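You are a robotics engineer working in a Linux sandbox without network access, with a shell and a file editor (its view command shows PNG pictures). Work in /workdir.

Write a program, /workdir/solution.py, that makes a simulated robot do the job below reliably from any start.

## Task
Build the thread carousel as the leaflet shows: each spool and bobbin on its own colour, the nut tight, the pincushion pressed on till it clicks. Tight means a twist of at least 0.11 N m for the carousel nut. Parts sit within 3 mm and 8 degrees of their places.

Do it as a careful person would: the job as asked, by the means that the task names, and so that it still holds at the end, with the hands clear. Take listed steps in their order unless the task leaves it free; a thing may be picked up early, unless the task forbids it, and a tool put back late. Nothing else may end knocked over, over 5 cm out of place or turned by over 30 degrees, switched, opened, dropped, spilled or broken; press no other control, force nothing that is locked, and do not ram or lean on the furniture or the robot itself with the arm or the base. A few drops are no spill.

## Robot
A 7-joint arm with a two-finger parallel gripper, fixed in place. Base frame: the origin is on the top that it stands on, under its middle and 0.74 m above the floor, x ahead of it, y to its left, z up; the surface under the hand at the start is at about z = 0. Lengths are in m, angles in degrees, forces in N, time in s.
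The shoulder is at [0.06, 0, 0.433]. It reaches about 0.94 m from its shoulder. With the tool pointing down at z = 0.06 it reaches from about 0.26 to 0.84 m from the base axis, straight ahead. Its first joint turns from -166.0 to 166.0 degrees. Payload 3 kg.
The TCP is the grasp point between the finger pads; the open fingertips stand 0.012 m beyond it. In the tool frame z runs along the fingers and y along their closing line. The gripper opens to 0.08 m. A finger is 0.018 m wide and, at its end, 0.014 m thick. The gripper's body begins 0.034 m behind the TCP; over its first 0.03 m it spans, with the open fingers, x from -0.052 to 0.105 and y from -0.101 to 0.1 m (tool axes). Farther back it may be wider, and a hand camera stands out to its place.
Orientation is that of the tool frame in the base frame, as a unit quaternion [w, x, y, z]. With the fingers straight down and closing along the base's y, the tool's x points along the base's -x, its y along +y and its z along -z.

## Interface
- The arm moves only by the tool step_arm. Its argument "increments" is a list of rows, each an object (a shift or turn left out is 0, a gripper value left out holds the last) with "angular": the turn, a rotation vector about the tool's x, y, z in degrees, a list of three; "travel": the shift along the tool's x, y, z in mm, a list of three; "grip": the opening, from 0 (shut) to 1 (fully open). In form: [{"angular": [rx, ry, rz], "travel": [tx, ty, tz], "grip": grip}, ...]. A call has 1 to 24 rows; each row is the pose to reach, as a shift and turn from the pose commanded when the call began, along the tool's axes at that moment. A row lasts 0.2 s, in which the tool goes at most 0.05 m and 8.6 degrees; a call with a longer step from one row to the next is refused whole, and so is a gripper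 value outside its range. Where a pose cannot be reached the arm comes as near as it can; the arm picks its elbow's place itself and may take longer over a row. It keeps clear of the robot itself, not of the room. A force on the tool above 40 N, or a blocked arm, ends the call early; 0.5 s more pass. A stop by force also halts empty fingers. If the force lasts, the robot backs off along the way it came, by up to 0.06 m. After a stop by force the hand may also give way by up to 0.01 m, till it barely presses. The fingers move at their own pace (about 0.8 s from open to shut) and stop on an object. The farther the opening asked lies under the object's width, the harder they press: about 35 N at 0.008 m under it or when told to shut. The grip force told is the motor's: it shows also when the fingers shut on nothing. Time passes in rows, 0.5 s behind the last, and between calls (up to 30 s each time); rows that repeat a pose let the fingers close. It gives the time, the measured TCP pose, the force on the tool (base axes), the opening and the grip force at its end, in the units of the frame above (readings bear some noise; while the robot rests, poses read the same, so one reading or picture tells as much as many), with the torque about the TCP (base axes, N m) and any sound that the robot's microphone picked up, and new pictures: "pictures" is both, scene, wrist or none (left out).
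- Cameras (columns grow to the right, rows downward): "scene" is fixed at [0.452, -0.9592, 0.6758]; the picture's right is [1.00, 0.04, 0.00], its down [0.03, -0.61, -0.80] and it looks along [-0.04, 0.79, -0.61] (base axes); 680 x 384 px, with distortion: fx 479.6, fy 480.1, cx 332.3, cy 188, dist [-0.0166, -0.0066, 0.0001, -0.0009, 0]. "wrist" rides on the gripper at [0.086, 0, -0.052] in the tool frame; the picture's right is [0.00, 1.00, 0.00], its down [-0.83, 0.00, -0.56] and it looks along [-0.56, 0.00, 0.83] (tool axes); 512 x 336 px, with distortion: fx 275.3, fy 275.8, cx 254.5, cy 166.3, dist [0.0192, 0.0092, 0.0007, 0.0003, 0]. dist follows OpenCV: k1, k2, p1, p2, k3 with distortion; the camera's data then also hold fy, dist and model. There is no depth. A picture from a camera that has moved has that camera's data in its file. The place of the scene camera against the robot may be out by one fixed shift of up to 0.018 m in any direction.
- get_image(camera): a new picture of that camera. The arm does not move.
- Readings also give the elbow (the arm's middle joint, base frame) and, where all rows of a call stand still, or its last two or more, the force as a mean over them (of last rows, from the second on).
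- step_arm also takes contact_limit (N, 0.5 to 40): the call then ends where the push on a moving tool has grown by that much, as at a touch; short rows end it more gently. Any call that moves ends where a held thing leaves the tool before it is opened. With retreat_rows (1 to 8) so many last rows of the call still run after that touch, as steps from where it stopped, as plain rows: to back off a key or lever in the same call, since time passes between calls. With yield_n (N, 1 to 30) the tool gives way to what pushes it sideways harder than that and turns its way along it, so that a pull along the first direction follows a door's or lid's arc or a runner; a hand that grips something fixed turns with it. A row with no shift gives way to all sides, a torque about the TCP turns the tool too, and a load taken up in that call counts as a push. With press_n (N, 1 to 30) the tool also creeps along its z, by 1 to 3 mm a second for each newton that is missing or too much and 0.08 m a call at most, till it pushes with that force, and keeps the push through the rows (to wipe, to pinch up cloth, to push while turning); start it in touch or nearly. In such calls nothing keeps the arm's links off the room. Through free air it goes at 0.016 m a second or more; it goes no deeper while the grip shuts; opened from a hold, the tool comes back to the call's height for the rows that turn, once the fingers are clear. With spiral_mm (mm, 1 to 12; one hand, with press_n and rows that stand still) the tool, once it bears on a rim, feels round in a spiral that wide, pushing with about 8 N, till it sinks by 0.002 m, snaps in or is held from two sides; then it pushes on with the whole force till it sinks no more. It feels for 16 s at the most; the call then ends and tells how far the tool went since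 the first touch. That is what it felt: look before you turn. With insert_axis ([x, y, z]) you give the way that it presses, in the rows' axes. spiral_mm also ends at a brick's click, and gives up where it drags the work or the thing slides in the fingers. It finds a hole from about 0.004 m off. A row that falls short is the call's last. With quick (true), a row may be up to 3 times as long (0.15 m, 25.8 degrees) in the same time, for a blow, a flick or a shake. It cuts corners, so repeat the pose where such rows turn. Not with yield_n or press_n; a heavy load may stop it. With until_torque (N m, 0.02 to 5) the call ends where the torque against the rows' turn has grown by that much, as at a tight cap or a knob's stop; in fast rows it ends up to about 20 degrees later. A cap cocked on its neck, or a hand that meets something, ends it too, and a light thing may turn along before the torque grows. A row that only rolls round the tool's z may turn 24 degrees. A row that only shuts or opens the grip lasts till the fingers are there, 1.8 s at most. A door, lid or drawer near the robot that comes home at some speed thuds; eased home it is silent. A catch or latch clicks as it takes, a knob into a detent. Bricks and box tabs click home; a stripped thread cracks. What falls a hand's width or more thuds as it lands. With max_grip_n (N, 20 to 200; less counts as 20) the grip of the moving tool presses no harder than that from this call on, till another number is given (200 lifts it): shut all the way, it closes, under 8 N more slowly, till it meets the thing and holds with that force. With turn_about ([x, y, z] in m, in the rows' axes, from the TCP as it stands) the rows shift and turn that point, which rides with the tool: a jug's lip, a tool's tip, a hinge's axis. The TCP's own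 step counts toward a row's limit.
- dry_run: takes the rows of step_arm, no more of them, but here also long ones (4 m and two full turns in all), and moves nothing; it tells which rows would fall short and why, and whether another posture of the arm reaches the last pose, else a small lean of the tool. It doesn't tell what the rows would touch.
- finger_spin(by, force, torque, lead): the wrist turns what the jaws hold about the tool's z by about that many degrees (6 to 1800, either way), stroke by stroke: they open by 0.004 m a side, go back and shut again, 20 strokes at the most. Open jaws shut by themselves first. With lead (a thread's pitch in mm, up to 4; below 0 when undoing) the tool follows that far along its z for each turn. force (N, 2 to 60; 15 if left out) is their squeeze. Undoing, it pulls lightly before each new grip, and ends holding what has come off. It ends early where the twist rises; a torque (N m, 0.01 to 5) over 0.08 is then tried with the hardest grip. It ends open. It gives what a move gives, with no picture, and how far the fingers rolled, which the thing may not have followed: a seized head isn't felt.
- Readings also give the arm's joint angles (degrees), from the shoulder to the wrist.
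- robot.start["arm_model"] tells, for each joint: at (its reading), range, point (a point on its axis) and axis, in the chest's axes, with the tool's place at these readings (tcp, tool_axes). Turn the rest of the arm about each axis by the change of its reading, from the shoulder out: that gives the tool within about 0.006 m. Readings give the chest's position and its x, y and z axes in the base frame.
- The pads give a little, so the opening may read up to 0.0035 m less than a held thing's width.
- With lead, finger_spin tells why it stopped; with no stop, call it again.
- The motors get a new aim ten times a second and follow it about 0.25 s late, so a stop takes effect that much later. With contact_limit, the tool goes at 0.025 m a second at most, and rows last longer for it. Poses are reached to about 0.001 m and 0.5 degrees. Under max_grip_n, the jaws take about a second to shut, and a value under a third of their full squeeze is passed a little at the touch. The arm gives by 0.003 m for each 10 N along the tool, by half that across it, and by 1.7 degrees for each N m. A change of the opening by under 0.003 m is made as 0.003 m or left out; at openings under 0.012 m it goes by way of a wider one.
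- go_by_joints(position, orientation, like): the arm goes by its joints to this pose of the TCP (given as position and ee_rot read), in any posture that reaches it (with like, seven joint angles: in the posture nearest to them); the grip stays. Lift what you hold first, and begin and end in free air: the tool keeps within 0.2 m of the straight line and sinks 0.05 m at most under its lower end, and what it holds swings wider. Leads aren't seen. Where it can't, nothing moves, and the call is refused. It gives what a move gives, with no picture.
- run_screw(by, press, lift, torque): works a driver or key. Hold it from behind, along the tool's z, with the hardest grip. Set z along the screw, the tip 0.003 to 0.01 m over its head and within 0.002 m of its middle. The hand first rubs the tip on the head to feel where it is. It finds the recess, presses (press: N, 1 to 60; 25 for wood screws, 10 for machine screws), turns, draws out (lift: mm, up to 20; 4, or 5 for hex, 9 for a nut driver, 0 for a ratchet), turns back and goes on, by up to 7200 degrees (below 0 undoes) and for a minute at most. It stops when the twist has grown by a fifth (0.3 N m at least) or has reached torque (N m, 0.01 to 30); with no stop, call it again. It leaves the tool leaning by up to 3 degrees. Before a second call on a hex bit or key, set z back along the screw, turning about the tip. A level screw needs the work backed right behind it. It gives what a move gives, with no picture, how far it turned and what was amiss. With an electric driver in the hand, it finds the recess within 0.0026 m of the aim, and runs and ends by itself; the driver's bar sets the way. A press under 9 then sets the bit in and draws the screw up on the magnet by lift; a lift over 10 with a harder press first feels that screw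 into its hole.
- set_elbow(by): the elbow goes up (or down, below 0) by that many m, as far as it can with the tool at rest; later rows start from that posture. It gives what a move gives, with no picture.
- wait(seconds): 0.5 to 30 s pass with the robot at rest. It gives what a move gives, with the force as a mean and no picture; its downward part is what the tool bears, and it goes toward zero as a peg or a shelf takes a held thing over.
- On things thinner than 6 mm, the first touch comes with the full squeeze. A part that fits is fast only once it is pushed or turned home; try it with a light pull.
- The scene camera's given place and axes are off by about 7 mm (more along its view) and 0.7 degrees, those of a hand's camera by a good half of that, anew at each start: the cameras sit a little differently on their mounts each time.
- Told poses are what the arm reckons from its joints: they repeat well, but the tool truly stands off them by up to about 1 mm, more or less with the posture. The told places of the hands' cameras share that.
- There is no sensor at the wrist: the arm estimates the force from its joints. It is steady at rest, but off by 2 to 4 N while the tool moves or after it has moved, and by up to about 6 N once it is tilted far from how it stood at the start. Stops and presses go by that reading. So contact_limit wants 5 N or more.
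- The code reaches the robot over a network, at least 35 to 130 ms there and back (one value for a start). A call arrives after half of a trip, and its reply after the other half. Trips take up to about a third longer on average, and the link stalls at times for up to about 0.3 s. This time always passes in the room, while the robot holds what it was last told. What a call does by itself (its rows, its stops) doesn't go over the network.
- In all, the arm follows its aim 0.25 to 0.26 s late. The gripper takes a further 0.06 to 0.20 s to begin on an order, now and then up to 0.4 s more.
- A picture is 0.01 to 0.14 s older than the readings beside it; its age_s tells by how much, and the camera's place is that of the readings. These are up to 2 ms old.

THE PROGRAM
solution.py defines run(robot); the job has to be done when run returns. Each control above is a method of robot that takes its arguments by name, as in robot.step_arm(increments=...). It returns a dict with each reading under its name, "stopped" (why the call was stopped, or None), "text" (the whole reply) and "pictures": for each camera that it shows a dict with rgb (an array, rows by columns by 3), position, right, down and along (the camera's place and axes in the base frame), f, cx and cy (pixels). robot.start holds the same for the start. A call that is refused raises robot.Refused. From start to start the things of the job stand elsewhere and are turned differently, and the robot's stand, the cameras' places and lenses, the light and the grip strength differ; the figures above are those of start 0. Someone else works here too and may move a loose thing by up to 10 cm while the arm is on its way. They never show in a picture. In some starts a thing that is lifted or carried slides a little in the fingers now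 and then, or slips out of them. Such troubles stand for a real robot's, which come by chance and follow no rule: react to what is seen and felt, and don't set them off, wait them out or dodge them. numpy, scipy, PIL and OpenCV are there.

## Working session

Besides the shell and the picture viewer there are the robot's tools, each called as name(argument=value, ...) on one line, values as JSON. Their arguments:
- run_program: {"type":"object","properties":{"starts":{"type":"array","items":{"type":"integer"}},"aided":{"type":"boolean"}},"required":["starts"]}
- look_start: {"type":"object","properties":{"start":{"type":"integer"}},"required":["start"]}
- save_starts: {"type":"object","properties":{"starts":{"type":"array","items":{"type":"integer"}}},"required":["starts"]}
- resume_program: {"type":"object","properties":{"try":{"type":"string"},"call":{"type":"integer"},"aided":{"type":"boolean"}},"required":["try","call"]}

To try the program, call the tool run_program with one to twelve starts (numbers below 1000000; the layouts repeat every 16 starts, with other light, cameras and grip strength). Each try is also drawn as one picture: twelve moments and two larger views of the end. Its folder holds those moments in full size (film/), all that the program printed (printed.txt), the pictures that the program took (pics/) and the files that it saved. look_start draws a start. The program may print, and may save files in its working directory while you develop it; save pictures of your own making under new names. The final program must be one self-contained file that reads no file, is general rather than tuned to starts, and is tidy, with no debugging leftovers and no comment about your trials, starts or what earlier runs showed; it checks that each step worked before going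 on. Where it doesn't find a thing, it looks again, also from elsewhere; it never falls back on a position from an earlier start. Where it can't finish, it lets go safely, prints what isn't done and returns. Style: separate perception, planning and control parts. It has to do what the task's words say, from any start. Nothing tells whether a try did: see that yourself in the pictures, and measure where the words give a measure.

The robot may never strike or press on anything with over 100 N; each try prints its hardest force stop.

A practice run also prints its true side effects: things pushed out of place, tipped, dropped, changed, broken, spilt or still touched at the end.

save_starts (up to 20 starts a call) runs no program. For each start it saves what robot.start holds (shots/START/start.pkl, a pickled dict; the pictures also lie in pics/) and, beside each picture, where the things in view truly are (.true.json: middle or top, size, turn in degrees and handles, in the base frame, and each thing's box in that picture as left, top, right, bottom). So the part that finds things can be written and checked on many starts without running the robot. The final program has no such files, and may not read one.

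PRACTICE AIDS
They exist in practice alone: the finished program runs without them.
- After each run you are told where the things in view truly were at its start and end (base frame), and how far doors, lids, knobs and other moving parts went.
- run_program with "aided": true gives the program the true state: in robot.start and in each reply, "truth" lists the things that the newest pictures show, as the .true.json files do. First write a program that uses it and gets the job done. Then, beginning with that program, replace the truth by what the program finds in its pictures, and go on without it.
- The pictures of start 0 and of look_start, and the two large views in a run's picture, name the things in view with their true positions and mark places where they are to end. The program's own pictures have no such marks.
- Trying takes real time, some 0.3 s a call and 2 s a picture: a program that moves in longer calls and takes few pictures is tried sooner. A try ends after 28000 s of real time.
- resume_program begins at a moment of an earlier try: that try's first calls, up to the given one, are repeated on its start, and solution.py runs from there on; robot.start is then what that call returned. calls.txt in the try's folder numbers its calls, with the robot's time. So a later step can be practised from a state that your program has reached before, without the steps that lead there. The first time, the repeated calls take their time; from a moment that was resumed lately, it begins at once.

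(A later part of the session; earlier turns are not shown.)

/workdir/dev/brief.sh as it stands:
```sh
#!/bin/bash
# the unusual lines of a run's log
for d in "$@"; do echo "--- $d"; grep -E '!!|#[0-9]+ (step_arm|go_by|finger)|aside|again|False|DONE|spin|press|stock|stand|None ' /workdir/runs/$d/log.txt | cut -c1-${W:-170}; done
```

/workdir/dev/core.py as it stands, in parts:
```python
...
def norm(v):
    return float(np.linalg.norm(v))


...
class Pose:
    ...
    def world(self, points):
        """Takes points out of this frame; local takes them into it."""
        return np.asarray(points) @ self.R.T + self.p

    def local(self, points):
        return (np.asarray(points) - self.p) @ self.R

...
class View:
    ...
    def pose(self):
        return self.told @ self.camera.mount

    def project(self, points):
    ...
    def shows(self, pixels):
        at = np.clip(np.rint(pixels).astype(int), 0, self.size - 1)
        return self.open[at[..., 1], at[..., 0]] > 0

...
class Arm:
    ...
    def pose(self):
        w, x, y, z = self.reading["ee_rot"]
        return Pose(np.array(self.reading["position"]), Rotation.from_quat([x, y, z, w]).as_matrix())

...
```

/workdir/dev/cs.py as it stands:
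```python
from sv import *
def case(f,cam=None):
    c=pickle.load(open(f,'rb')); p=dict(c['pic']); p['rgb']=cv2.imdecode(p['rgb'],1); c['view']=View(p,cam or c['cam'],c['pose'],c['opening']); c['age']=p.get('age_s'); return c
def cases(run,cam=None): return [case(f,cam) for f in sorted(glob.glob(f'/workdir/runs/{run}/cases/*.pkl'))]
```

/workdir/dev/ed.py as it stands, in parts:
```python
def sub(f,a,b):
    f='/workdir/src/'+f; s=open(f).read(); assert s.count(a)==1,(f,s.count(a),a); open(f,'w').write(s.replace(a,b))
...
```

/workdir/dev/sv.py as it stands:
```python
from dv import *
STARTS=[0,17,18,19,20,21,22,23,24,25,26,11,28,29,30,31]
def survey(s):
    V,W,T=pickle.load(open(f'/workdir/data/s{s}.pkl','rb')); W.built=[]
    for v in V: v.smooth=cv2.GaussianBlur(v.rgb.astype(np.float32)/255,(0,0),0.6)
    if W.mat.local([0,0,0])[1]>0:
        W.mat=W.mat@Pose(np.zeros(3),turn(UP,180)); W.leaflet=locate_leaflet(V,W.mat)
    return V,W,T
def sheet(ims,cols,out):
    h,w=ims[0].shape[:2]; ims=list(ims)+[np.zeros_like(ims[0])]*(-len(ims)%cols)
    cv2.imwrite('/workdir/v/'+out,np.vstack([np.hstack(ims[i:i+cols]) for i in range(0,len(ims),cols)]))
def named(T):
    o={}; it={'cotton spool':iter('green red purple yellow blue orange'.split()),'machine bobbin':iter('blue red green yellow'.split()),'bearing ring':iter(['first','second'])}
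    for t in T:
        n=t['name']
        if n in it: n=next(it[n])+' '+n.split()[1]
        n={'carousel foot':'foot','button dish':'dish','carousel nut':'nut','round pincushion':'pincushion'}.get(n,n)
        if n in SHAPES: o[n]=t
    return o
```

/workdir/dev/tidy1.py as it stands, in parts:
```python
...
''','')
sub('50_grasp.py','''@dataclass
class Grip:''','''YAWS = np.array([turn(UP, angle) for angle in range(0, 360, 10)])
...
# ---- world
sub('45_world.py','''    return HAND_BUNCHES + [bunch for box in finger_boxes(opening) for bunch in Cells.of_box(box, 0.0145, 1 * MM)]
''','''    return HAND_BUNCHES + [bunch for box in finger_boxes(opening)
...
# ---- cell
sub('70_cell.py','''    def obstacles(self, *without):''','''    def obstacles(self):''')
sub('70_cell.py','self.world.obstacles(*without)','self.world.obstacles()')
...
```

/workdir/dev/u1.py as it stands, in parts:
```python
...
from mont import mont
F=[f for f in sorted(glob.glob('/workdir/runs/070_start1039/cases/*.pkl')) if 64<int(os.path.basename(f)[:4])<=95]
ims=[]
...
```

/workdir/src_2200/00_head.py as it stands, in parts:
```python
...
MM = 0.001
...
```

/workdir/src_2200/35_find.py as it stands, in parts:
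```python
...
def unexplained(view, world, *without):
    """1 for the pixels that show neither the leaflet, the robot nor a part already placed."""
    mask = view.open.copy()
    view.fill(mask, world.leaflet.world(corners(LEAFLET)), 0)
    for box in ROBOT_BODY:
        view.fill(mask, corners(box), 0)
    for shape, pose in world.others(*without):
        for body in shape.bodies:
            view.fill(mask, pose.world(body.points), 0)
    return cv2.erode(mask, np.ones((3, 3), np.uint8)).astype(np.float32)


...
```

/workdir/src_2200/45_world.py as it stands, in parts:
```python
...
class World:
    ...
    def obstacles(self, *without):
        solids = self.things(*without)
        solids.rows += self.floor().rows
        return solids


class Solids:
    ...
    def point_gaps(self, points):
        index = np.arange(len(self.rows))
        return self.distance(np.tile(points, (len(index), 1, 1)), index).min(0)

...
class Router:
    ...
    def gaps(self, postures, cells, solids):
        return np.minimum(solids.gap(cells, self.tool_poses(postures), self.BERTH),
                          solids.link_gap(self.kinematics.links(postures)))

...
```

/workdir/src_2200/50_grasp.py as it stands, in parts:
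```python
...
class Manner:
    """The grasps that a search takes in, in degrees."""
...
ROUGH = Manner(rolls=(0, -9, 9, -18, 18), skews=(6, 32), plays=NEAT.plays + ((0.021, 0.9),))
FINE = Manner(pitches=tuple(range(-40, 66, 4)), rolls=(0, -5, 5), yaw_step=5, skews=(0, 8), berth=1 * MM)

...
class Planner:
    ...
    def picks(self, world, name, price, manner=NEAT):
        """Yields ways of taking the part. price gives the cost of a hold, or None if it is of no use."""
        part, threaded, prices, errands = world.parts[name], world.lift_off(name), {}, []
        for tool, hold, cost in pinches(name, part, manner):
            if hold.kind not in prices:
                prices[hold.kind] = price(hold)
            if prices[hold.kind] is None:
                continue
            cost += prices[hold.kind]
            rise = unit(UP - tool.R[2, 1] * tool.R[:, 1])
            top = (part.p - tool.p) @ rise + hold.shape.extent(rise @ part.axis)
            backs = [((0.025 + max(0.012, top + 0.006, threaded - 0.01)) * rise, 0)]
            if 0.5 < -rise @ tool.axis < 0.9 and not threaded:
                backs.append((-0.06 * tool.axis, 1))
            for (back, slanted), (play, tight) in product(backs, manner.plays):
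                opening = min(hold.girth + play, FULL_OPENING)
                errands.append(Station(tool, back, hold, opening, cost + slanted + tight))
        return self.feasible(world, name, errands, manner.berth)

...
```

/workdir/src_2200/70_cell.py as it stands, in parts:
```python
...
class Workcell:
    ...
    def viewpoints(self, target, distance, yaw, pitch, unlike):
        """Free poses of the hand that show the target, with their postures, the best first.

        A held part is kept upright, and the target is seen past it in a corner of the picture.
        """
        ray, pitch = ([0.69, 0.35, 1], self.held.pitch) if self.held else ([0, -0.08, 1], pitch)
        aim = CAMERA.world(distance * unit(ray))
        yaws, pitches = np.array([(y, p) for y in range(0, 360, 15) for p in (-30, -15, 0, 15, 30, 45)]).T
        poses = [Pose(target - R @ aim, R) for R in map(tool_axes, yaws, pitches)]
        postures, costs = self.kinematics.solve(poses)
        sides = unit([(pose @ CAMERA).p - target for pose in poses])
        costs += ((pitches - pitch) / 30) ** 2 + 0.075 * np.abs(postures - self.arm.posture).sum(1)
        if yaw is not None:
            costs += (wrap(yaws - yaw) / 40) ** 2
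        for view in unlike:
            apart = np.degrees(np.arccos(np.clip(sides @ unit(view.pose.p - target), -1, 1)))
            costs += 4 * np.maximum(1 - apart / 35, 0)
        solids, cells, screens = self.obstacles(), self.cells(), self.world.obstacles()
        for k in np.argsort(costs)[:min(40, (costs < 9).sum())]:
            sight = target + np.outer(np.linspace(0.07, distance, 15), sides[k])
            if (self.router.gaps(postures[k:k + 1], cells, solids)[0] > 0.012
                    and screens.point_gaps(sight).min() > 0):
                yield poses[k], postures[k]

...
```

```bash
cd /workdir && cat src/10_shapes.py; cat dev/u3.py; cat dev/stub.py
```

```text
# =============================================================================
# The parts
# =============================================================================

class Body:
    """A convex solid of revolution: circles (radius, height) in mm about a vertical axis."""

    def __init__(self, material, circles, at=(0.0, 0.0), weight=1.0):
        self.material, self.weight = material, weight
        self.circles = np.array(circles, float) * MM
        self.at = np.array(at, float) * MM


class Spot:
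    """A flat circle in mm on a face that looks up (1) or down (-1): a hole, a rim, a colour dot."""

    def __init__(self, material, radius, height, facing=1, at=(0.0, 0.0), weight=1.0):
        self.material, self.facing, self.weight = material, facing, weight
        self.radius, self.height = radius * MM, height * MM
        self.at = np.array(at, float) * MM


class Shape:
    """A part's model. Heights are given from its underside; its frame sits at half height."""

    def __init__(self, bodies, spots=(), reversible=False):
        self.bodies, self.spots, self.reversible = bodies, list(spots), reversible
        self.height = max(b.circles[:, 1].max() for b in bodies)
        self.radius = max(b.circles[:, 0].max() for b in bodies)
        self.reach = np.hypot(self.radius, self.height / 2)
        self.pegs = {}
        inner, outer = [], []
        for body in bodies:
            body.circles[:, 1] -= self.height / 2
            body.points = np.vstack([circle(body.at, r, z) for r, z in body.circles])
            for (r0, z0), (r1, z1) in zip(body.circles[:-1], body.circles[1:]):
                inner.append([*body.at, min(r0, r1), z0, z1])
            outer.append([*body.at, body.circles[:, 0].max(), *body.circles[[0, -1], 1]])
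        for spot in self.spots:
            spot.height -= self.height / 2
            spot.points = circle(spot.at, spot.radius, spot.height)
        # Rows of (x, y, radius, bottom, top): drums that lie inside the part, and that enclose it.
        self.inner, self.outer = np.array(inner), np.array(outer)
        self.points = np.vstack([b.points for b in bodies])
        self.skin = Skin(self)

    def extent(self, cosine):
        """How far the part reaches from its middle in a direction with this cosine to its axis."""
        return abs(cosine) * self.height / 2 + max(1 - cosine ** 2, 0) ** 0.5 * self.radius


class Skin:
    """Points spread over a shape's surface, each with its material and its area along its normal."""

    def __init__(self, shape):
        spacing = np.sqrt(shape.radius * (shape.radius + shape.height) / 40)
        points, areas, materials = [], [], []
        for body in shape.bodies:
            profile = np.vstack([[0, body.circles[0, 1]], body.circles, [0, body.circles[-1, 1]]])
            for start, end in zip(profile[:-1], profile[1:]):
                count = int(np.ceil(norm(end - start) / spacing))
                wide, rise = (end - start) / count
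                for r, z in start + np.outer(np.arange(count) + 0.5, [wide, rise]):
                    n = int(2 * np.pi * r / spacing) + 3
                    ring = circle((0, 0), 1.0, 0.0, n) @ turn(UP, 137.0 * len(points))
                    points.append(r * ring + [*body.at, z])
                    areas.append((rise * ring - wide * UP) * 2 * np.pi * r / n)
                    materials += [body.material] * n
        points, areas, materials = np.vstack(points), np.vstack(areas), np.array(materials, object)
        for spot in shape.spots:
            if spot.material != "rim":
                materials[(np.linalg.norm(points[:, :2] - spot.at, axis=1) < spot.radius)
                          & (np.abs(points[:, 2] - spot.height) < 1.5 * MM)] = spot.material
        probes = points + 0.3 * MM * unit(areas)
        buried = ((np.linalg.norm(probes[:, None, :2] - shape.inner[:, :2], axis=2) < shape.inner[:, 2])
                  & (probes[:, 2:] > shape.inner[:, 3]) & (probes[:, 2:] < shape.inner[:, 4])).any(1)
        keep = ~buried & (materials != "hole")
        self.points, self.areas, self.materials = points[keep], areas[keep], materials[keep]


def circle(at, radius, height, count=48):
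    a = np.linspace(0, 2 * np.pi, count, endpoint=False)
    radius = radius * (1 + (np.pi / count) ** 2 / 3)
    return np.column_stack([at[0] + radius * np.cos(a), at[1] + radius * np.sin(a),
                            np.full(count, height)])


def drum(material, radius, low, high, bevels=(0, 0), **options):
    """A cylinder whose lower and upper edges may be broken."""
    below, above = bevels
    circles = [(radius - below, low), (radius, low + below), (radius, high - above), (radius - above, high)]
    return Body(material, list(dict.fromkeys(circles)), **options)


def spool_shape(colour):
    return Shape([drum("wood", 14.5, 0, 3.7, (0.9, 0)), drum(colour, 13.4, 3.7, 38.3),
                  drum("wood", 14.5, 38.3, 42, (0, 0.9))],
                 [Spot("hole", 3.3, 41.6), Spot("hole", 3.3, 0.4, -1)], reversible=True)


def bobbin_shape(colour):
    return Shape([drum(colour, 10.25, 0, 1, (0.3, 0)), drum(colour, 9.4, 1, 10.7, weight=0.3),
                  drum(colour, 10.25, 10.7, 11.7, (0, 0.3))],
                 [Spot("hole", 2.8, 11.5), Spot("hole", 2.8, 0.2, -1)], reversible=True)


def tier_shape(radius, height, colours, peg_circle, dot, peg, peg_top):
    """A plate with a hub, and a peg on a colour dot for each of the colours."""
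    plate = 8
    bodies = [drum("wood", radius, 0, plate, (0.5, 0.7)),
              drum("wood", 12.85, plate, height, (0, 0.5), weight=0.5)]
    spots = [Spot("hole", 5.3, height - 0.5, weight=0.5)]
    places = [peg_circle * level(360.0 * k / len(colours))[:2] for k in range(len(colours))]
    for colour, at in zip(colours, places):
        bodies.append(Body("wood", [(peg, plate), (peg, peg_top - 2), (peg - 1, peg_top)], at, 0.5))
        spots.append(Spot(colour, dot, plate, at=at))
    shape = Shape(bodies, spots)
    shape.pegs = {c: np.array([*at, plate - height / 2]) * MM for c, at in zip(colours, places)}
    shape.peg_length = (peg_top - plate) * MM
    return shape


SPOOL_COLOURS = ("red", "orange", "yellow", "green", "blue", "purple")
BOBBIN_COLOURS = ("red", "yellow", "green", "blue")
RING = Shape([drum("brass", 14.9, 0, 8, (0.5, 0.5))],
             [Spot("hole", 5.4, 7.8), Spot("hole", 5.4, 0.2, -1),
              Spot("rim", 14.5, 8), Spot("rim", 14.5, 0, -1)], reversible=True)
SHAPES = {
    "foot": Shape([Body("teal", [(61.5, 0), (62, 0.5), (62, 7), (60, 9.5), (12, 16)]),
                   drum("steel", 4.9, 16, 138), Body("steel", [(3.95, 138), (3.95, 152), (3, 154)])]),
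    "first ring": RING,
    "second ring": RING,
    "large tier": tier_shape(76, 62, SPOOL_COLOURS, 55, 17.75, 3.0, 34),
    "small tier": tier_shape(52, 36, BOBBIN_COLOURS, 36, 13.25, 2.55, 18),
    "dish": Shape([drum("white", 28, 0, 12, (0.6, 0.6))],
                  [Spot("rim", 24.8, 11.6), Spot("rim", 8.85, 11.5), Spot("hole", 5.0, 11.5)]),
    "nut": Shape([drum("brown", 8, 0, 5.5), drum("brown", 15.05, 5.5, 19.5, (0, 0.5)),
                  Body("brown", [(5.85, 19.5), (5.85, 29), (4.8, 30)])], [Spot("hole", 4.3, 0.1, -1)]),
    "pincushion": Shape([drum("brown", 17.8, 0, 11),
                         Body("red", [(16, 11), (21.5, 15), (24.2, 19.5), (25, 24.5), (24, 29.5),
                                      (21, 34.5), (15.5, 38.3), (8, 40), (3, 40.3)])],
                        [Spot("green", 4.8, 40.3), Spot("hole", 6.0, 0.1, -1)]),
    **{f"{colour} spool": spool_shape(colour) for colour in SPOOL_COLOURS},
    **{f"{colour} bobbin": bobbin_shape(colour) for colour in BOBBIN_COLOURS},
}

# The leaflet's steps, what each part goes onto, and the heights on the post above the foot's sole.
SPOOLS = [f"{colour} spool" for colour in SPOOL_COLOURS]
BOBBINS = [f"{colour} bobbin" for colour in BOBBIN_COLOURS]
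ORDER = ["foot", "first ring", "large tier", *SPOOLS, "second ring", "small tier", *BOBBINS,
         "dish", "nut", "pincushion"]
CARRIERS = {name: "large tier" if name in SPOOLS else "small tier" if name in BOBBINS else "foot"
            for name in ORDER}
FASTENED = ("nut", "pincushion")
KNOB_TOP = 19.5 * MM
# Turns the nut end for end about the middle of its knob, which leaves it looking much the same.
NUT_TURNED_OVER = Pose(-5 * MM * UP, turn([1, 0, 0], 180))
STACK = {"first ring": 16 * MM, "large tier": 24 * MM, "second ring": 86 * MM, "small tier": 94 * MM,
         "dish": 130 * MM, "nut": 142.8 * MM, "pincushion": 143.2 * MM + KNOB_TOP}
# The faces of the carousel that a fallen part may lie on, above each one's own underside.
DECKS = {"foot": 12 * MM, "large tier": 8 * MM, "small tier": 8 * MM, "dish": 6 * MM}

# The work board and what stands round it, as boxes (x0, x1, y0, y1, z0, z1) in mm.
# The mat's frame lies on the table under its middle, with y toward the leaflet.
MAT = np.array([-350, 350, -150, 150, 0, 8]) * MM
MAT_TINT = np.array([0.959, 1.063, 0.981], np.float32)
RACK = np.array([104, 321, -121, -89, 8, 18]) * MM
RACK_PINS = [np.array([x - 3, x + 3, -107, -102, 18, 27]) * MM for x in (131, 186, 241, 296)]
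WALL = np.array([-1500, 1500, 420, 900, 0, 2000]) * MM
# The leaflet's frame: x along its lower edge, y up the sheet, z out of its face.
LEAFLET = np.array([-210, 210, 0, 303, -6, 0]) * MM
# Its darkest drawings, as discs (x, y, radius) in mm.
DRAWINGS = [(-151, 52, 8), (-51, 50, 12), (50, 79, 8), (50, 35, 23), (150, 47, 35), (-110, 88, 6),
            (-13, 88, 6), (-171, 112, 10), (-133, 112, 10), (-51, 132, 21), (50, 123, 18),
            (-151, 207, 15), (-51, 205, 20), (50, 220, 22), (150, 220, 24)]
LEAFLET_LEAN = 61.5
LEAFLET_PLACE = np.array([-15, 203, 2]) * MM

# The robot: its plate and trunk in the base frame, the hand in the tool frame.
ROBOT_BODY = np.array([[-200, 146, -132, 216, 67, 101], [-110, 145, -95, 95, 100, 520],
                       [-115, 115, -115, 115, 0, 67]]) * MM
HAND = np.array([[-25, 25, -101, 101, -50, -34], [-32, 32, -104, 104, -105, -50],
                 [-52, -32, -20, 20, -88, -46], [32, 85, -7, 7, -102, -64],
                 [-36, 36, -104, -40, -150, -105], [-15, 15, 40, 104, -125, -105]]) * MM
FINGER = np.array([[-9, 9, 0, 14, -9, 12], [-10.5, 10.5, 3, 22, -22, -9],
                   [-10.5, 10.5, 0, 28, -34, -22]]) * MM
CAMERA = Pose(np.array([86.3, 0, -52]) * MM,
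              np.array([[0, -0.8264, -0.5631], [1, 0, 0], [0, -0.5631, 0.8264]]))
CAMERA_CASE = np.array([-16, 16, -14, 14, -27, 0]) * MM
FULL_OPENING = 0.08
HAND_BERTH = 3 * MM


def finger_boxes(opening):
    """Both fingers in the tool frame."""
    right = FINGER + np.array([0, 0, 1, 1, 0, 0]) * opening / 2
    return np.vstack([right, right[:, [0, 1, 3, 2, 4, 5]] * [1, 1, -1, -1, 1, 1]])


def corners(box):
    return np.array([[x, y, z] for x in box[:2] for y in box[2:4] for z in box[4:]])

import pickle,time,sys
from core import *
from cs import case
w=pickle.load(open('/workdir/runs/070_start1039/state_516.pkl','rb'))[0]
st=pickle.load(open('/workdir/shots/1039/start.pkl','rb')); K=Kinematics(st)
print(np.degrees(K.low).round(),np.degrees(K.high).round())
def S(box): s=Solids(); s.add_box(Pose(np.zeros(3)),box,0); return s
cells=hand_cells(0.038,berth=0.0)
for pitch in (55,60,65,70,75):
  for yaw in (-15,0,15,30):
    R=tool_axes(yaw+180,pitch)
    if R[0,2]>0: R=tool_axes(yaw,pitch)
    p=np.array([.136,.08,.032])-R@np.array([0,0,.006]); T=Pose(p,R)
    q,c=K.solve([T])
    print(pitch,yaw,'cost %.1f'%c[0],np.degrees(q[0]).round(),'plate,trunk,ped',[round(1e3*S(b).gap(cells,[T],0.05)[0]) for b in ROBOT_BODY],'floor',round(1e3*w.floor().gap(cells,[T],0.05)[0]),'things',round(1e3*w.things('red spool').gap(cells,[T],0.05)[0]))
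ims=[]
for n in (77,79,86):
    v=case('/workdir/runs/070_start1039/cases/%04d.pkl'%n)['view']; im=cv2.resize(np.uint8(255*(v.rgb[...,::-1]/255)**0.6),None,fx=1.25,fy=1.25)
    for z in (0.101,0.14):
        for pts,col in ((circle((0.06,0),0.08,z,40),(0,0,255)),(np.array([[.145,.095,z],[.145,-.095,z],[0,-.095,z],[0,.095,z]]),(0,255,0))):
            cv2.polylines(im,[np.int32(1.25*v.project(pts))],True,col,1)
    ims.append(im)
cv2.imwrite('/tmp/u.png',np.hstack(ims[1:]))
import sys; sys.path.insert(0,'/workdir/dev')
from hook import run
```

```bash
cd /workdir && cat dev/hook.py; ls runs/070_start1039 | head -30; cat dev/u2.py
```

```text
"""dev only: tracing wrappers"""
import core,time,functools,pickle,numpy as np
from core import *
from sv import named
T0=time.time(); J=[None]
def log(*a):
    with open('log.txt','a') as f: print('%4.0f'%(time.time()-T0),*a,file=f)
core.print=lambda *a:log('!!',*a)
def f1(v): return np.array2string(np.asarray(v,float),precision=1,suppress_small=True,separator=' ')
def S(s): return 'p%.2f e%.2f s%.1f'%(s.paint,s.edges,s.seen)
class Rob:
    def __init__(s,r): s.r=r; s.start=r.start; s.Refused=r.Refused; s.n=0; s.truth=r.start.get('truth'); s.pics=0
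    def __getattr__(s,k):
        f=getattr(s.r,k)
        def g(**a):
            try: o=f(**a)
            except s.Refused:
                if k=='go_by_joints': log('   REFUSED after #%d'%s.n,'from',J[0].cell.arm.reading['joint angles'],J[0].cell.arm.reading['position'],'to',f1(a['like']),np.round(a['position'],3))
                raise
            s.n+=1
            if o.get('pictures'): s.pics+=1
            if o.get('truth'): s.truth=o['truth']
            if (o.get('stopped') and 'as much as was asked' not in o['stopped']) or o.get('heard') or Arm.SHORT in o: log('   #%d'%s.n,k,'stopped:',(o.get('stopped') or '')[:110],'heard:',o.get('heard'),'F',o.get('ft_force'),'short' if Arm.SHORT in o else '')
            return o
        return g
def true_near(name,p):
    r=J[0].cell.arm.robot; kind={'foot':'foot'}.get(name,name.split()[-1])
    c=[np.array(t['centre']) for t in (r.truth or []) if kind in t['name'] and (kind!='tier' or t['name']==name)]
    return f1(1e3*min([p-x for x in c],key=norm)) if c else '-'
def wrapm(cls,name,after=None,before=None):
    f=getattr(cls,name)
    @functools.wraps(f)
    def g(self,*a,**k):
        if before: before(self,*a,**k)
        r=f(self,*a,**k)
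        if after: after(self,r,*a,**k)
        return r
    setattr(cls,name,g)
def N(): return '#%d'%J[0].cell.arm.robot.n
def desc(st): return 'c%.1f(y%.0f p%.0f r%.0f o%.0f)'%(st.cost,heading(-st.pose.R[:,0]),np.degrees(np.arcsin(st.pose.R[2,0])),np.degrees(np.arcsin(st.pose.R[2,1])),st.opening*1e3)
def save(tag):
    j=J[0]; pickle.dump((j.world,j.cell.wrist,j.cell.scene,j.cell.held),open('state_%d.pkl'%j.cell.arm.robot.n,'wb'))
LAST=[None]
wrapm(Finder,'judge',lambda s,r,*a,**k:LAST.__setitem__(0,r))
wrapm(Job,'__init__',lambda s,r,*a:J.__setitem__(0,s))
wrapm(Job,'build',before=lambda s,n:(log('==',n,N()),save(n)))
wrapm(Job,'move_aside',before=lambda s,n,*a,**k:(log('== aside',n,N()),save(n)))
wrapm(Surveyor,'on_seat',lambda s,r,n:log(' seated',r,S(LAST[0]),'off',f1(1e3*(LAST[0].pose.p-s.world.seat(n)[0].p)),'err',true_near(n,LAST[0].pose.p),N()))
wrapm(Surveyor,'take_stock',lambda s,r:log('stock',N(),'mount',f1(s.cell.wrist.mount.p*1e3)))
wrapm(Surveyor,'find_again',lambda s,r,n:log(' found again',n,f1(1e3*s.world.parts[n].p)),lambda s,n:log(' find again',n,N()))
wrapm(Surveyor,'inspect',lambda s,r,n:log(' inspect',n,f1(1e3*s.world.parts[n].p),'tilt %.0f'%angle_between(s.world.parts[n].axis,UP),'err',true_near(n,s.world.parts[n].p)))
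wrapm(Surveyor,'confirm',lambda s,r,n,*a:log(' confirm',r and f1(1e3*(r.p-s.world.parts[n].p)),r and true_near(n,r.p),N()))
wrapm(Surveyor,'in_hand',lambda s,r,h,v,*a,**k:log(' in hand',f1(1e3*r.pose.p),'told',f1(1e3*s.cell.arm.told.local(v.tool.p)),'d',f1(1e3*(r.pose.p-h.pose.p)),'psi %.1f y %.1f'%(r.pitch,np.degrees(r.pose.axis[1])),S(Finder(s.world,h.name,[v],aloft=True).judge(v.tool@r.pose)),'o%.1f'%(1e3*s.cell.arm.opening),'err',true_near(h.name,(v.tool@r.pose).p),N()))
wrapm(Surveyor,'follow_carrier',lambda s,r,n,*a:log(' carrier',r,S(LAST[0]),'yaw %.1f'%heading(LAST[0].pose.R[:,0]),'err',true_near(n,LAST[0].pose.p)))
wrapm(Handler,'pick',before=lambda s,st,v:log(' pick psi %.0f'%st.hold.pitch,'ends'*st.hold.by_ends,desc(st)))
wrapm(Handler,'thread',before=lambda s,st:(log(' thread',desc(st),N()),save('')))
wrapm(Handler,'let_go',before=lambda s,*a:s.cell.held and log(' let go at',f1(1e3*(s.arm.pose@s.cell.held.pose).p),'F',s.arm.reading['ft_force'],N()))
def restore(job,path):
    w,cam,sc,held=pickle.load(open(path,'rb')); job.world.__dict__.update(w.__dict__); job.cell.wrist=cam; job.cell.scene=sc; job.cell.held=held; job.cell.unknown_height=0
def resumed(robot,try_,call,start):
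    r=Rob(robot); r.n=call
    if 'arm_model' not in r.start:
        print('no arm model in resumed start'); r.start=dict(r.start); r.start['arm_model']=pickle.load(open(f'/workdir/shots/{start%16}/start.pkl','rb'))['arm_model']
    j=Job(r); restore(j,f'/workdir/runs/{try_}/state_{call}.pkl'); return j

import os,sys
def dump(c,v):
    os.makedirs('cases',exist_ok=True); r=c.arm.robot; p=dict(c.arm.reading['pictures']['wrist']); p['rgb']=cv2.imencode('.png',p['rgb'])[1]
    fr=sys._getframe(); st=[]
    while fr: st.append(fr.f_code.co_name); fr=fr.f_back
    pickle.dump(dict(pic=p,opening=c.arm.opening,world=c.world,cam=c.wrist,held=c.held,pose=c.arm.pose,told=c.arm.told,truth=r.truth,stack=st,n=r.n),open('cases/%04d.pkl'%r.n,'wb'))
wrapm(Workcell,'last_view',dump)
wrapm(Arm,'spin',lambda s,r,*a:log(' spin',a,r,'rolled',s.reading.get('fingers rolled'),f1(1e3*s.pose.p),'F',s.reading['ft_force'],N()))
wrapm(Handler,'press_home',lambda s,r:log(' pressed',r,s.arm.clicked,f1(1e3*s.arm.pose.p),'F',s.arm.reading['ft_force'],N()),lambda s:log(' press',f1(1e3*s.arm.pose.p)))
wrapm(Job,'stand',before=lambda s,n:(log('== stand',N()),save(n)))
wrapm(Job,'run',lambda s,r:log('DONE',N(),'t',s.cell.arm.reading['t']))
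wrapm(Handler,'lower',lambda s,r,h,o,e:log(' lower',o,'end %.1f got %.1f rise %.1f'%(1e3*e,1e3*r,1e3*s.world.seat(s.cell.held.name)[1]),'STOP'*bool(s.arm.reading['stopped']),N()))
def run(robot):
    core.run(Rob(robot))
def _noroute(s,r,start,goal,cells,solids):
    if r is None:
        n=J[0].cell.arm.robot.n; log('   no route',n,'gaps',f1(1e3*s.gaps(np.array([start,goal]),cells,solids)))
        pickle.dump((s,start,goal,cells,solids),open('noroute_%d.pkl'%n,'wb'))
wrapm(Router,'route',_noroute)
calls.txt
cases
film
film.png
log.txt
pics
printed.txt
solution.py
state_118.pkl
state_150.pkl
state_184.pkl
state_214.pkl
state_244.pkl
state_278.pkl
state_30.pkl
state_310.pkl
state_34.pkl
state_342.pkl
state_374.pkl
state_406.pkl
state_419.pkl
state_421.pkl
state_441.pkl
state_444.pkl
state_467.pkl
state_484.pkl
state_49.pkl
state_501.pkl
state_516.pkl
state_53.pkl
import pickle,time,sys
from core import *
w=pickle.load(open('/workdir/runs/070_start1039/state_516.pkl','rb'))[0]
st=pickle.load(open('/workdir/shots/1039/start.pkl','rb')); P=Planner(Kinematics(st))
def desc(st): return st and 'c%.1f(y%.0f p%.0f r%.0f o%.0f)'%(st.cost,heading(-st.pose.R[:,0]),np.degrees(np.arcsin(st.pose.R[2,0])),np.degrees(np.arcsin(st.pose.R[2,1])),st.opening*1e3)
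n='red spool'; print(w.parts[n].p,w.parts[n].axis)
for x in (0.136,0.146,0.156,0.166,0.176):
    w.parts[n]=Pose(np.array([x,0.08,0.021])); t=time.time()
    print(x,desc(P.removal(w,n)),desc(P.removal(w,n,(FINE,replace(ROUGH,berth=FINE.berth)))),P.blocker(w,n),desc(P.removal(w.without(*[m for m in w.loose() if m!=n]),n,(FINE,))),round(time.time()-t))
```

```bash
cd /workdir/dev && cat > e_plate.py <<'EOF'
from ed import *
sub('10_shapes.py','''# The robot: its plate and trunk in the base frame, the hand in the tool frame.
ROBOT_BODY = np.array([[-200, 146, -132, 216, 67, 101], [-110, 145, -95, 95, 100, 520],
                       [-115, 115, -115, 115, 0, 67]]) * MM''','''# The robot: its pedestal, overhanging plate and trunk in the base frame, the hand in the tool frame.
ROBOT_BODY = np.array([[-115, 115, -115, 115, 0, 67], [-200, 146, -132, 216, 67, 101],
                       [-110, 120, -95, 95, 100, 200], [-110, 143, -58, 58, 100, 200],
                       [-110, 145, -95, 95, 200, 520]]) * MM''')
sub('35_find.py','for box in ROBOT_BODY:','for box in ROBOT_BODY[1:]:')
sub('50_grasp.py','if 0.5 < -rise @ tool.axis < 0.9 and not threaded:','if 0.3 < -rise @ tool.axis < 0.9 and not threaded:')
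sub('50_grasp.py','FINE = Manner(pitches=tuple(range(-40, 66, 4))','FINE = Manner(pitches=tuple(range(-40, 73, 4))')
EOF
cat ed.py; PYTHONPATH=. python e_plate.py; cd ..; ./build.sh; cd dev; timeout 550 python u2.py
```

```text
def sub(f,a,b):
    f='/workdir/src/'+f; s=open(f).read(); assert s.count(a)==1,(f,s.count(a),a); open(f,'w').write(s.replace(a,b))
def cut(f,a,b,new):
    """replace from the text a up to (not including) the text b; b None = end of file"""
    f='/workdir/src/'+f; s=open(f).read(); assert s.count(a)==1,(f,s.count(a),a); i=s.index(a); j=len(s) if b is None else s.index(b,i+1); open(f,'w').write(s[:i]+new+s[j:])
[0.13614727 0.0799987  0.02098284] [ 1.02231184e-06 -1.70084058e-07  1.00000000e+00]
0.136 None c4.7(y-0 p60 r0 o42) None c3.8(y-5 p60 r-2 o42) 102
0.146 c5.2(y-0 p55 r0 o42) c4.2(y-0 p56 r-3 o42) green spool c2.7(y5 p68 r0 o42) 96
0.156 c4.0(y-0 p55 r0 o42) c2.7(y10 p60 r0 o42) green spool c2.2(y-10 p56 r0 o42) 57
0.166 c2.8(y10 p55 r0 o42) c2.4(y5 p48 r-3 o42) green spool c1.2(y-0 p56 r0 o42) 40
0.176 c2.4(y20 p55 r0 o42) c1.5(y10 p52 r0 o42) green spool c0.8(y10 p52 r0 o42) 23
```

```bash
cd /workdir/dev && ls ../runs/070_start1039/cases | tr '\n' ' ' ; cat > u4.py <<'EOF'
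import pickle,glob,sys
from core import *
from cs import case
ims=[]
fs=sorted(glob.glob('/workdir/runs/070_start1039/cases/*.pkl'))
sel=[]
for f in fs:
    v=case(f)['view']
    pts=np.array([[.14,0,.13],[.12,.09,.13],[.12,-.09,.13],[.14,0,.19]])
    ok=(v.shows(v.project(pts))&(v.pose.local(pts)[:,2]>0.03)).sum()
    if ok>=3: sel.append((f,v))
print([s[0][-8:] for s in sel])
seen=[]
for f,v in sel:
    if any(norm(v.pose.p-p)<0.08 for p in seen): continue
    seen.append(v.pose.p)
    im=cv2.resize(np.uint8(255*(v.rgb[...,::-1]/255)**0.6),None,fx=1.25,fy=1.25)
    for box,col in zip(ROBOT_BODY[2:4],((0,0,255),(0,255,0))):
        for z in (box[4],box[5]):
            pts=np.array([[box[1],box[2],z],[box[1],box[3],z],[0.0,box[3],z],[0.0,box[2],z]])
            if (v.pose.local(pts)[:,2]>0.02).all(): cv2.polylines(im,[np.int32(1.25*v.project(pts))],True,col,1)
    cv2.putText(im,f[-8:-4],(5,20),0,0.6,(255,255,0),1)
    ims.append(im)
print(len(ims))
ims=ims[:6]
while len(ims)%2: ims.append(0*ims[0])
cv2.imwrite('/tmp/u.png',np.vstack([np.hstack(ims[k:k+2]) for k in range(0,len(ims),2)]))
EOF
python u4.py
```

```text
0004.pkl 0006.pkl 0008.pkl 0010.pkl 0012.pkl 0014.pkl 0016.pkl 0018.pkl 0020.pkl 0022.pkl 0024.pkl 0026.pkl 0028.pkl 0030.pkl 0032.pkl 0034.pkl 0038.pkl 0041.pkl 0046.pkl 0051.pkl 0053.pkl 0056.pkl 0058.pkl 0064.pkl 0067.pkl 0069.pkl 0072.pkl 0075.pkl 0077.pkl 0079.pkl 0081.pkl 0084.pkl 0086.pkl 0088.pkl 0091.pkl 0094.pkl 0096.pkl 0098.pkl 0101.pkl 0104.pkl 0106.pkl 0108.pkl 0111.pkl 0114.pkl 0116.pkl 0118.pkl 0121.pkl 0124.pkl 0126.pkl 0128.pkl 0131.pkl 0134.pkl 0136.pkl 0138.pkl 0141.pkl 0145.pkl 0148.pkl 0150.pkl 0153.pkl 0157.pkl 0160.pkl 0162.pkl 0165.pkl 0168.pkl 0170.pkl 0172.pkl 0175.pkl 0179.pkl 0182.pkl 0184.pkl 0187.pkl 0190.pkl 0192.pkl 0194.pkl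 0197.pkl 0200.pkl 0202.pkl 0204.pkl 0207.pkl 0210.pkl 0212.pkl 0214.pkl 0217.pkl 0220.pkl 0222.pkl 0224.pkl 0227.pkl 0230.pkl 0232.pkl 0234.pkl 0237.pkl 0240.pkl 0242.pkl 0244.pkl 0247.pkl 0251.pkl 0254.pkl 0256.pkl 0259.pkl 0262.pkl 0264.pkl 0266.pkl 0269.pkl 0273.pkl 0276.pkl 0278.pkl 0281.pkl 0284.pkl 0286.pkl 0288.pkl 0291.pkl 0294.pkl 0296.pkl 0298.pkl 0301.pkl 0305.pkl 0308.pkl 0310.pkl 0313.pkl 0316.pkl 0318.pkl 0320.pkl 0323.pkl 0326.pkl 0328.pkl 0330.pkl 0333.pkl 0337.pkl 0340.pkl 0342.pkl 0345.pkl 0348.pkl 0350.pkl 0352.pkl 0355.pkl 0358.pkl 0360.pkl 0362.pkl 0365.pkl 0369.pkl 0372.pkl 0374.pkl 0377.pkl 0380.pkl 0382.pkl 0384.pkl 0387.pkl 0390.pkl 0392.pkl 0394.pkl 0397.pkl 0401.pkl 0404.pkl 0406.pkl 0409.pkl 0411.pkl 0415.pkl 0417.pkl 0423.pkl 0426.pkl 0428.pkl 0431.pkl 0437.pkl 0439.pkl 0447.pkl 0450.pkl 0454.pkl 0458.pkl 0463.pkl 0465.pkl 0472.pkl 0474.pkl 0480.pkl 0484.pkl 0487.pkl 0489.pkl 0493.pkl 0495.pkl 0499.pkl 0501.pkl 0506.pkl 0508.pkl 0514.pkl 0516.pkl 0519.pkl 0522.pkl 0524.pkl 0526.pkl 0529.pkl 0533.pkl 0536.pkl 0538.pkl 0540.pkl 0543.pkl 0545.pkl 0547.pkl 0550.pkl 0553.pkl 0555.pkl 0557.pkl 0560.pkl 0564.pkl 0567.pkl 0569.pkl 0572.pkl 0575.pkl 0577.pkl 0579.pkl 0582.pkl 0586.pkl 0589.pkl 0591.pkl 0594.pkl 0597.pkl 0599.pkl 0601.pkl 0604.pkl 0608.pkl 0611.pkl 0613.pkl 0616.pkl 0620.pkl 0623.pkl 0625.pkl 0628.pkl 0631.pkl 0633.pkl 0635.pkl 0638.pkl 0641.pkl 0643.pkl 0645.pkl 0648.pkl 0651.pkl 0653.pkl 0655.pkl 0658.pkl 0662.pkl 0665.pkl 0667.pkl 0670.pkl 0673.pkl 0675.pkl 0677.pkl 0680.pkl 0683.pkl 0685.pkl 0687.pkl 0689.pkl 0692.pkl 0694.pkl 0696.pkl 0699.pkl 0703.pkl 0706.pkl 0708.pkl 0711.pkl 0714.pkl 0716.pkl 0718.pkl 0721.pkl 0725.pkl 0728.pkl 0730.pkl 0733.pkl 0736.pkl 0738.pkl 0740.pkl 0743.pkl 0747.pkl 0750.pkl 0752.pkl 0755.pkl 0758.pkl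 0760.pkl 0762.pkl 0765.pkl 0769.pkl 0772.pkl 0774.pkl 0777.pkl 0780.pkl 0782.pkl 0784.pkl 0787.pkl 0791.pkl 0794.pkl 0796.pkl 0798.pkl 0801.pkl 0803.pkl 0805.pkl 0808.pkl 0811.pkl 0813.pkl 0815.pkl 0818.pkl 0822.pkl 0825.pkl 0827.pkl 0830.pkl 0833.pkl 0835.pkl 0837.pkl 0840.pkl 0844.pkl 0847.pkl 0849.pkl 0852.pkl 0856.pkl 0859.pkl 0861.pkl 0864.pkl 0868.pkl 0871.pkl 0873.pkl 0876.pkl 0880.pkl 0883.pkl 0885.pkl 0888.pkl 0891.pkl 0893.pkl 0895.pkl 0898.pkl 0902.pkl 0905.pkl 0907.pkl 0909.pkl ['0077.pkl', '0079.pkl', '0086.pkl', '0088.pkl', '0096.pkl', '0098.pkl', '0106.pkl', '0108.pkl', '0116.pkl', '0118.pkl', '0126.pkl', '0128.pkl', '0136.pkl', '0138.pkl', '0148.pkl', '0150.pkl', '0160.pkl', '0162.pkl', '0170.pkl', '0172.pkl', '0182.pkl', '0184.pkl', '0192.pkl', '0194.pkl', '0202.pkl', '0204.pkl', '0212.pkl', '0214.pkl', '0222.pkl', '0224.pkl', '0232.pkl', '0234.pkl', '0242.pkl', '0244.pkl', '0254.pkl', '0256.pkl', '0264.pkl', '0266.pkl', '0276.pkl', '0278.pkl', '0286.pkl', '0288.pkl', '0296.pkl', '0298.pkl', '0308.pkl', '0310.pkl', '0318.pkl', '0320.pkl', '0328.pkl', '0330.pkl', '0340.pkl', '0342.pkl', '0350.pkl', '0352.pkl', '0360.pkl', '0362.pkl', '0372.pkl', '0374.pkl', '0382.pkl', '0384.pkl', '0392.pkl', '0394.pkl', '0404.pkl', '0406.pkl', '0524.pkl', '0526.pkl', '0536.pkl', '0538.pkl', '0545.pkl', '0547.pkl', '0555.pkl', '0557.pkl', '0567.pkl', '0569.pkl', '0577.pkl', '0579.pkl', '0589.pkl', '0591.pkl', '0599.pkl', '0601.pkl', '0611.pkl', '0613.pkl', '0623.pkl', '0625.pkl', '0633.pkl', '0635.pkl', '0643.pkl', '0645.pkl', '0653.pkl', '0655.pkl', '0665.pkl', '0667.pkl', '0675.pkl', '0677.pkl', '0685.pkl', '0687.pkl', '0694.pkl', '0696.pkl', '0706.pkl', '0708.pkl', '0716.pkl', '0718.pkl', '0728.pkl', '0730.pkl', '0738.pkl', '0740.pkl', '0750.pkl', '0752.pkl', '0760.pkl',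 '0762.pkl', '0772.pkl', '0774.pkl', '0782.pkl', '0784.pkl', '0794.pkl', '0796.pkl', '0803.pkl', '0805.pkl', '0813.pkl', '0815.pkl', '0825.pkl', '0827.pkl', '0835.pkl', '0837.pkl', '0847.pkl', '0849.pkl', '0859.pkl', '0861.pkl', '0871.pkl', '0873.pkl', '0883.pkl', '0885.pkl', '0893.pkl', '0895.pkl', '0905.pkl', '0907.pkl']
2
```

View /tmp/u.png

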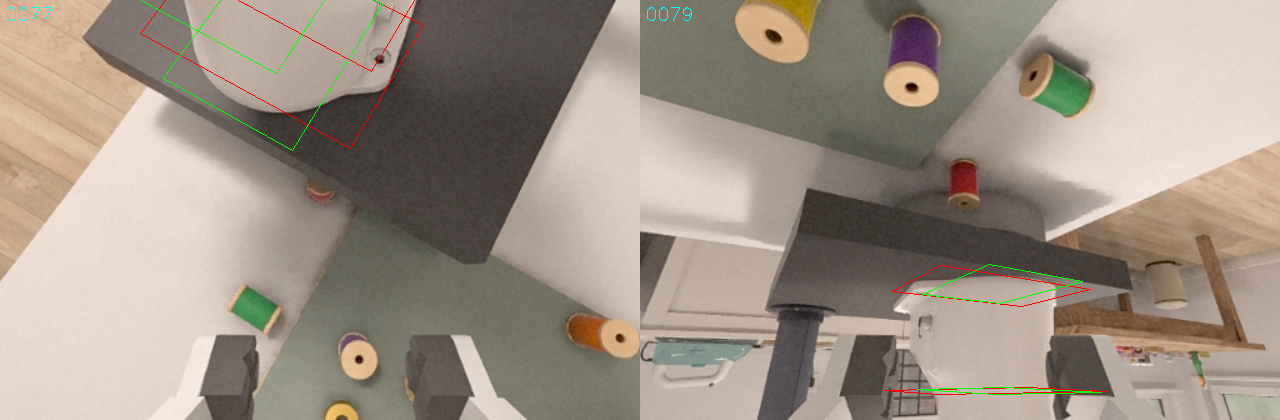

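```bash
cd /workdir/dev && cat > e_plate2.py <<'EOF'
from ed import *
sub('70_cell.py','''        solids, cells, screens = self.obstacles(), self.cells(), self.world.obstacles()
        for k in np.argsort(costs)[:min(40, (costs < 9).sum())]:
            sight = target + np.outer(np.linspace(0.07, distance, 15), sides[k])
            if (self.router.gaps(postures[k:k + 1], cells, solids)[0] > 0.012
                    and screens.point_gaps(sight).min() > 0):
''','''        sights = target + np.linspace(0.07, distance, 15)[:, None] * sides[:, None]
        grazes_plate = (np.abs(sights - PLATE.reshape(3, 2).mean(1)) < (PLATE[1::2] - PLATE[::2]) / 2 + 0.018)
        costs += 3 * grazes_plate.all(2).any(1)
        solids, cells, screens = self.obstacles(), self.cells(), self.world.obstacles()
        for k in np.argsort(costs)[:min(40, (costs < 9).sum())]:
            if (self.router.gaps(postures[k:k + 1], cells, solids)[0] > 0.012
                    and screens.point_gaps(sights[k]).min() > 0):
''')
sub('70_cell.py','''        grazes_plate = (np.abs(sights - PLATE.reshape(3, 2).mean(1)) < (PLATE[1::2] - PLATE[::2]) / 2 + 0.018)
        costs += 3 * grazes_plate.all(2).any(1)
''','''        by_the_plate = ((PLATE[::2] - 0.018 < sights) & (sights < PLATE[1::2] + 0.018)).all(2)
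        costs += 3 * by_the_plate.any(1)
''')
sub('10_shapes.py','''ROBOT_BODY = np.array([[-115, 115, -115, 115, 0, 67], [-200, 146, -132, 216, 67, 101],
                       [-110, 120, -95, 95, 100, 200], [-110, 143, -58, 58, 100, 200],
                       [-110, 145, -95, 95, 200, 520]]) * MM''','''PEDESTAL = np.array([-115, 115, -115, 115, 0, 67]) * MM
PLATE = np.array([-200, 146, -132, 216, 67, 101]) * MM
TRUNK = np.array([[-110, 120, -95, 95, 100, 200], [-110, 143, -58, 58, 100, 200],
                  [-110, 145, -95, 95, 200, 520]]) * MM''')
sub('35_find.py','for box in ROBOT_BODY[1:]:','for box in (PLATE, *TRUNK):')
sub('45_world.py','for box in ROBOT_BODY:','for box in (PEDESTAL, PLATE, *TRUNK):')
EOF
PYTHONPATH=. python e_plate2.py; cd ..; ./build.sh; grep -n ROBOT_BODY dev/core.py; awk 'length>110' src/*.py; cp dev/stub.py solution.py
```

```text
(no output)
```

run_program(starts=[1039])

```text
start 1039: the program ran to its end; ended at 1303 s after 613 calls; force stops 0; side effects: none; picture: runs/071_start1039/film.png
truly, at the start (base frame, m): carousel foot middle [0.452, 0.156, 0.085], turned 88.0 degrees; bearing ring middle [0.309, 0.2, 0.012], turned -99.0 degrees; bearing ring middle [0.553, 0.199, 0.012], turned 126.0 degrees; large tier middle [0.63, 0.318, 0.039], turned 0.0 degrees; cotton spool middle [0.267, 0.086, 0.014], turned -1.0 degrees; cotton spool middle [0.202, 0.104, 0.024], turned 92.0 degrees; cotton spool middle [0.253, 0.182, 0.029], turned 55.0 degrees; cotton spool middle [0.25, 0.248, 0.029], turned -60.0 degrees; cotton spool middle [0.217, 0.409, 0.029], turned 118.0 degrees; cotton spool middle [0.133, 0.353, 0.029], turned -73.0 degrees; small tier middle [0.355, 0.358, 0.026], turned 0.0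 degrees; machine bobbin middle [0.516, 0.324, 0.014], turned 48.0 degrees; machine bobbin middle [0.804, 0.283, 0.014], turned -145.0 degrees; machine bobbin middle [0.686, 0.196, 0.014], turned -120.0 degrees; machine bobbin middle [0.743, 0.297, 0.014], turned 31.0 degrees; button dish middle [0.475, 0.373, 0.014], turned 0.0 degrees
truly, at the end (base frame, m): large tier middle [0.461, 0.192, 0.062], turned 0.0 degrees; cotton spool middle [0.461, 0.247, 0.06], turned 55.0 degrees; cotton spool middle [0.46, 0.137, 0.06], turned -88.0 degrees; cotton spool middle [0.413, 0.165, 0.06], turned -165.0 degrees; cotton spool middle [0.509, 0.219, 0.06], turned -35.0 degrees; cotton spool middle [0.413, 0.22, 0.06], turned 69.0 degrees; cotton spool middle [0.508, 0.164, 0.06], turned 57.0 degrees; small tier middle [0.461, 0.192, 0.119], turned -1.0 degrees; machine bobbin middle [0.425, 0.193, 0.115], turned 128.0 degrees; machine bobbin middle [0.46, 0.156, 0.115], turned -76.0 degrees; machine bobbin middle [0.462, 0.228, 0.115], turned -140.0 degrees; machine bobbin middle [0.497, 0.192, 0.115], turned 157.0 degrees; button dish middle [0.461, 0.192, 0.143], turned -1.0 degrees; carousel nut middle [0.461, 0.192, 0.166], turned -75.0 degrees; round pincushion middle [0.461, 0.192, 0.19], turned 149.0 degrees; carousel project board middle [0.46, 0.273, 0.012], turned 0.0 degrees
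```

```bash
cd /workdir && cat runs/071_start1039/printed.txt; W=150 dev/brief.sh $(ls runs | grep ^071) | grep -vE ' spin | press|finger_spin|stock|stand|heard: (snap|thud)|confirm None|held thing left|found again' | uniq | head -50; grep -n -A12 'red spool' runs/071_start1039/log.txt | head -70 | cut -c1-160
```

```text
--- 071_start1039
  56 == aside foot #34
  66 !! foot: the foot slipped out of the fingers
  69 == aside foot #47
  93 == aside red spool #66
 290 !! yellow spool: the yellow spool slipped out of the fingers
1047 DONE #613 t 1303.1
18:  93 == aside red spool #66
19: 100  inspect red spool [202.2 104.2  24.4] tilt 17 err -
20- 104  pick psi 33  c2.1(y-21 p45 r6 o42)
21- 108  confirm [ 0.1 -0.3 -0.1] - #76
22- 117  in hand [-10.2   0.1  17.7] told [-0.   0.   0.1] d [0. 0. 0.] psi 33.4 y -0.2 p0.68 e0.72 s1.3 o27.8 err - #85
23- 120  let go at [237.9 329.3  29.2] F [-0.8, 1.8, -0.2] #86
24- 129 == first ring #88
25- 134  inspect first ring [308.8 200.1  11.9] tilt 0 err -
26- 135  pick psi -0  c0.2(y-177 p0 r0 o43)
27- 139  confirm [-0.   0.2  0. ] - #96
28- 145  thread c0.9(y23 p1 r-0 o37) #100
29- 151  in hand [ 0.1 -0.2  9.8] told [ 0.  -0.3 -0.4] d [0. 0. 0.] psi 0.6 y -0.0 p0.94 e0.59 s1.9 o28.4 err - #106
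30- 151  carrier True p0.81 e0.84 s1.1 yaw -147.9 err -
31- 154  in hand [ 0.1 -0.2  9.8] told [ 0.1  0.1 -0.1] d [0. 0. 0.] psi 0.6 y -0.0 p0.89 e0.55 s1.9 o28.4 err - #108
--
51: 212 == red spool #150
52: 215  inspect red spool [237.6 329.8  29. ] tilt 0 err -
53- 215  pick psi 0  c0.0(y-152 p0 r0 o42)
54- 218  confirm [-0.3  0.   0.1] - #158
55- 222  thread c0.1(y-60 p-0 r-0 o36) #162
56- 229  in hand [-0.1 -0.1  5.3] told [ 0.2 -0.3  0.2] d [0. 0. 0.] psi -0.4 y -0.0 p0.85 e0.77 s1.2 o28.1 err - #167
57- 229  carrier True p0.71 e0.84 s1.7 yaw -90.3 err -
58- 232  in hand [-0.1 -0.1  5.3] told [ 0.2  0.5 -0.2] d [0. 0. 0.] psi -0.4 y -0.0 p0.81 e0.77 s1.2 o28.1 err - #169
59- 232  carrier True p0.71 e0.79 s1.6 yaw -90.4 err -
60- 238  lower (0, 0) end 0.0 got 0.6 rise 26.0 STOP #170
61- 238  let go at [460.4 136.6  61.4] F [-0.6, 2.4, 0.8] #170
62- 245  carrier True p0.72 e0.91 s4.2 yaw -90.1 err -
63- 245  seated True p0.67 e0.82 s3.0 off [ 0.2 -0.5  0.4] err - #178
64- 245 == orange spool #178
```

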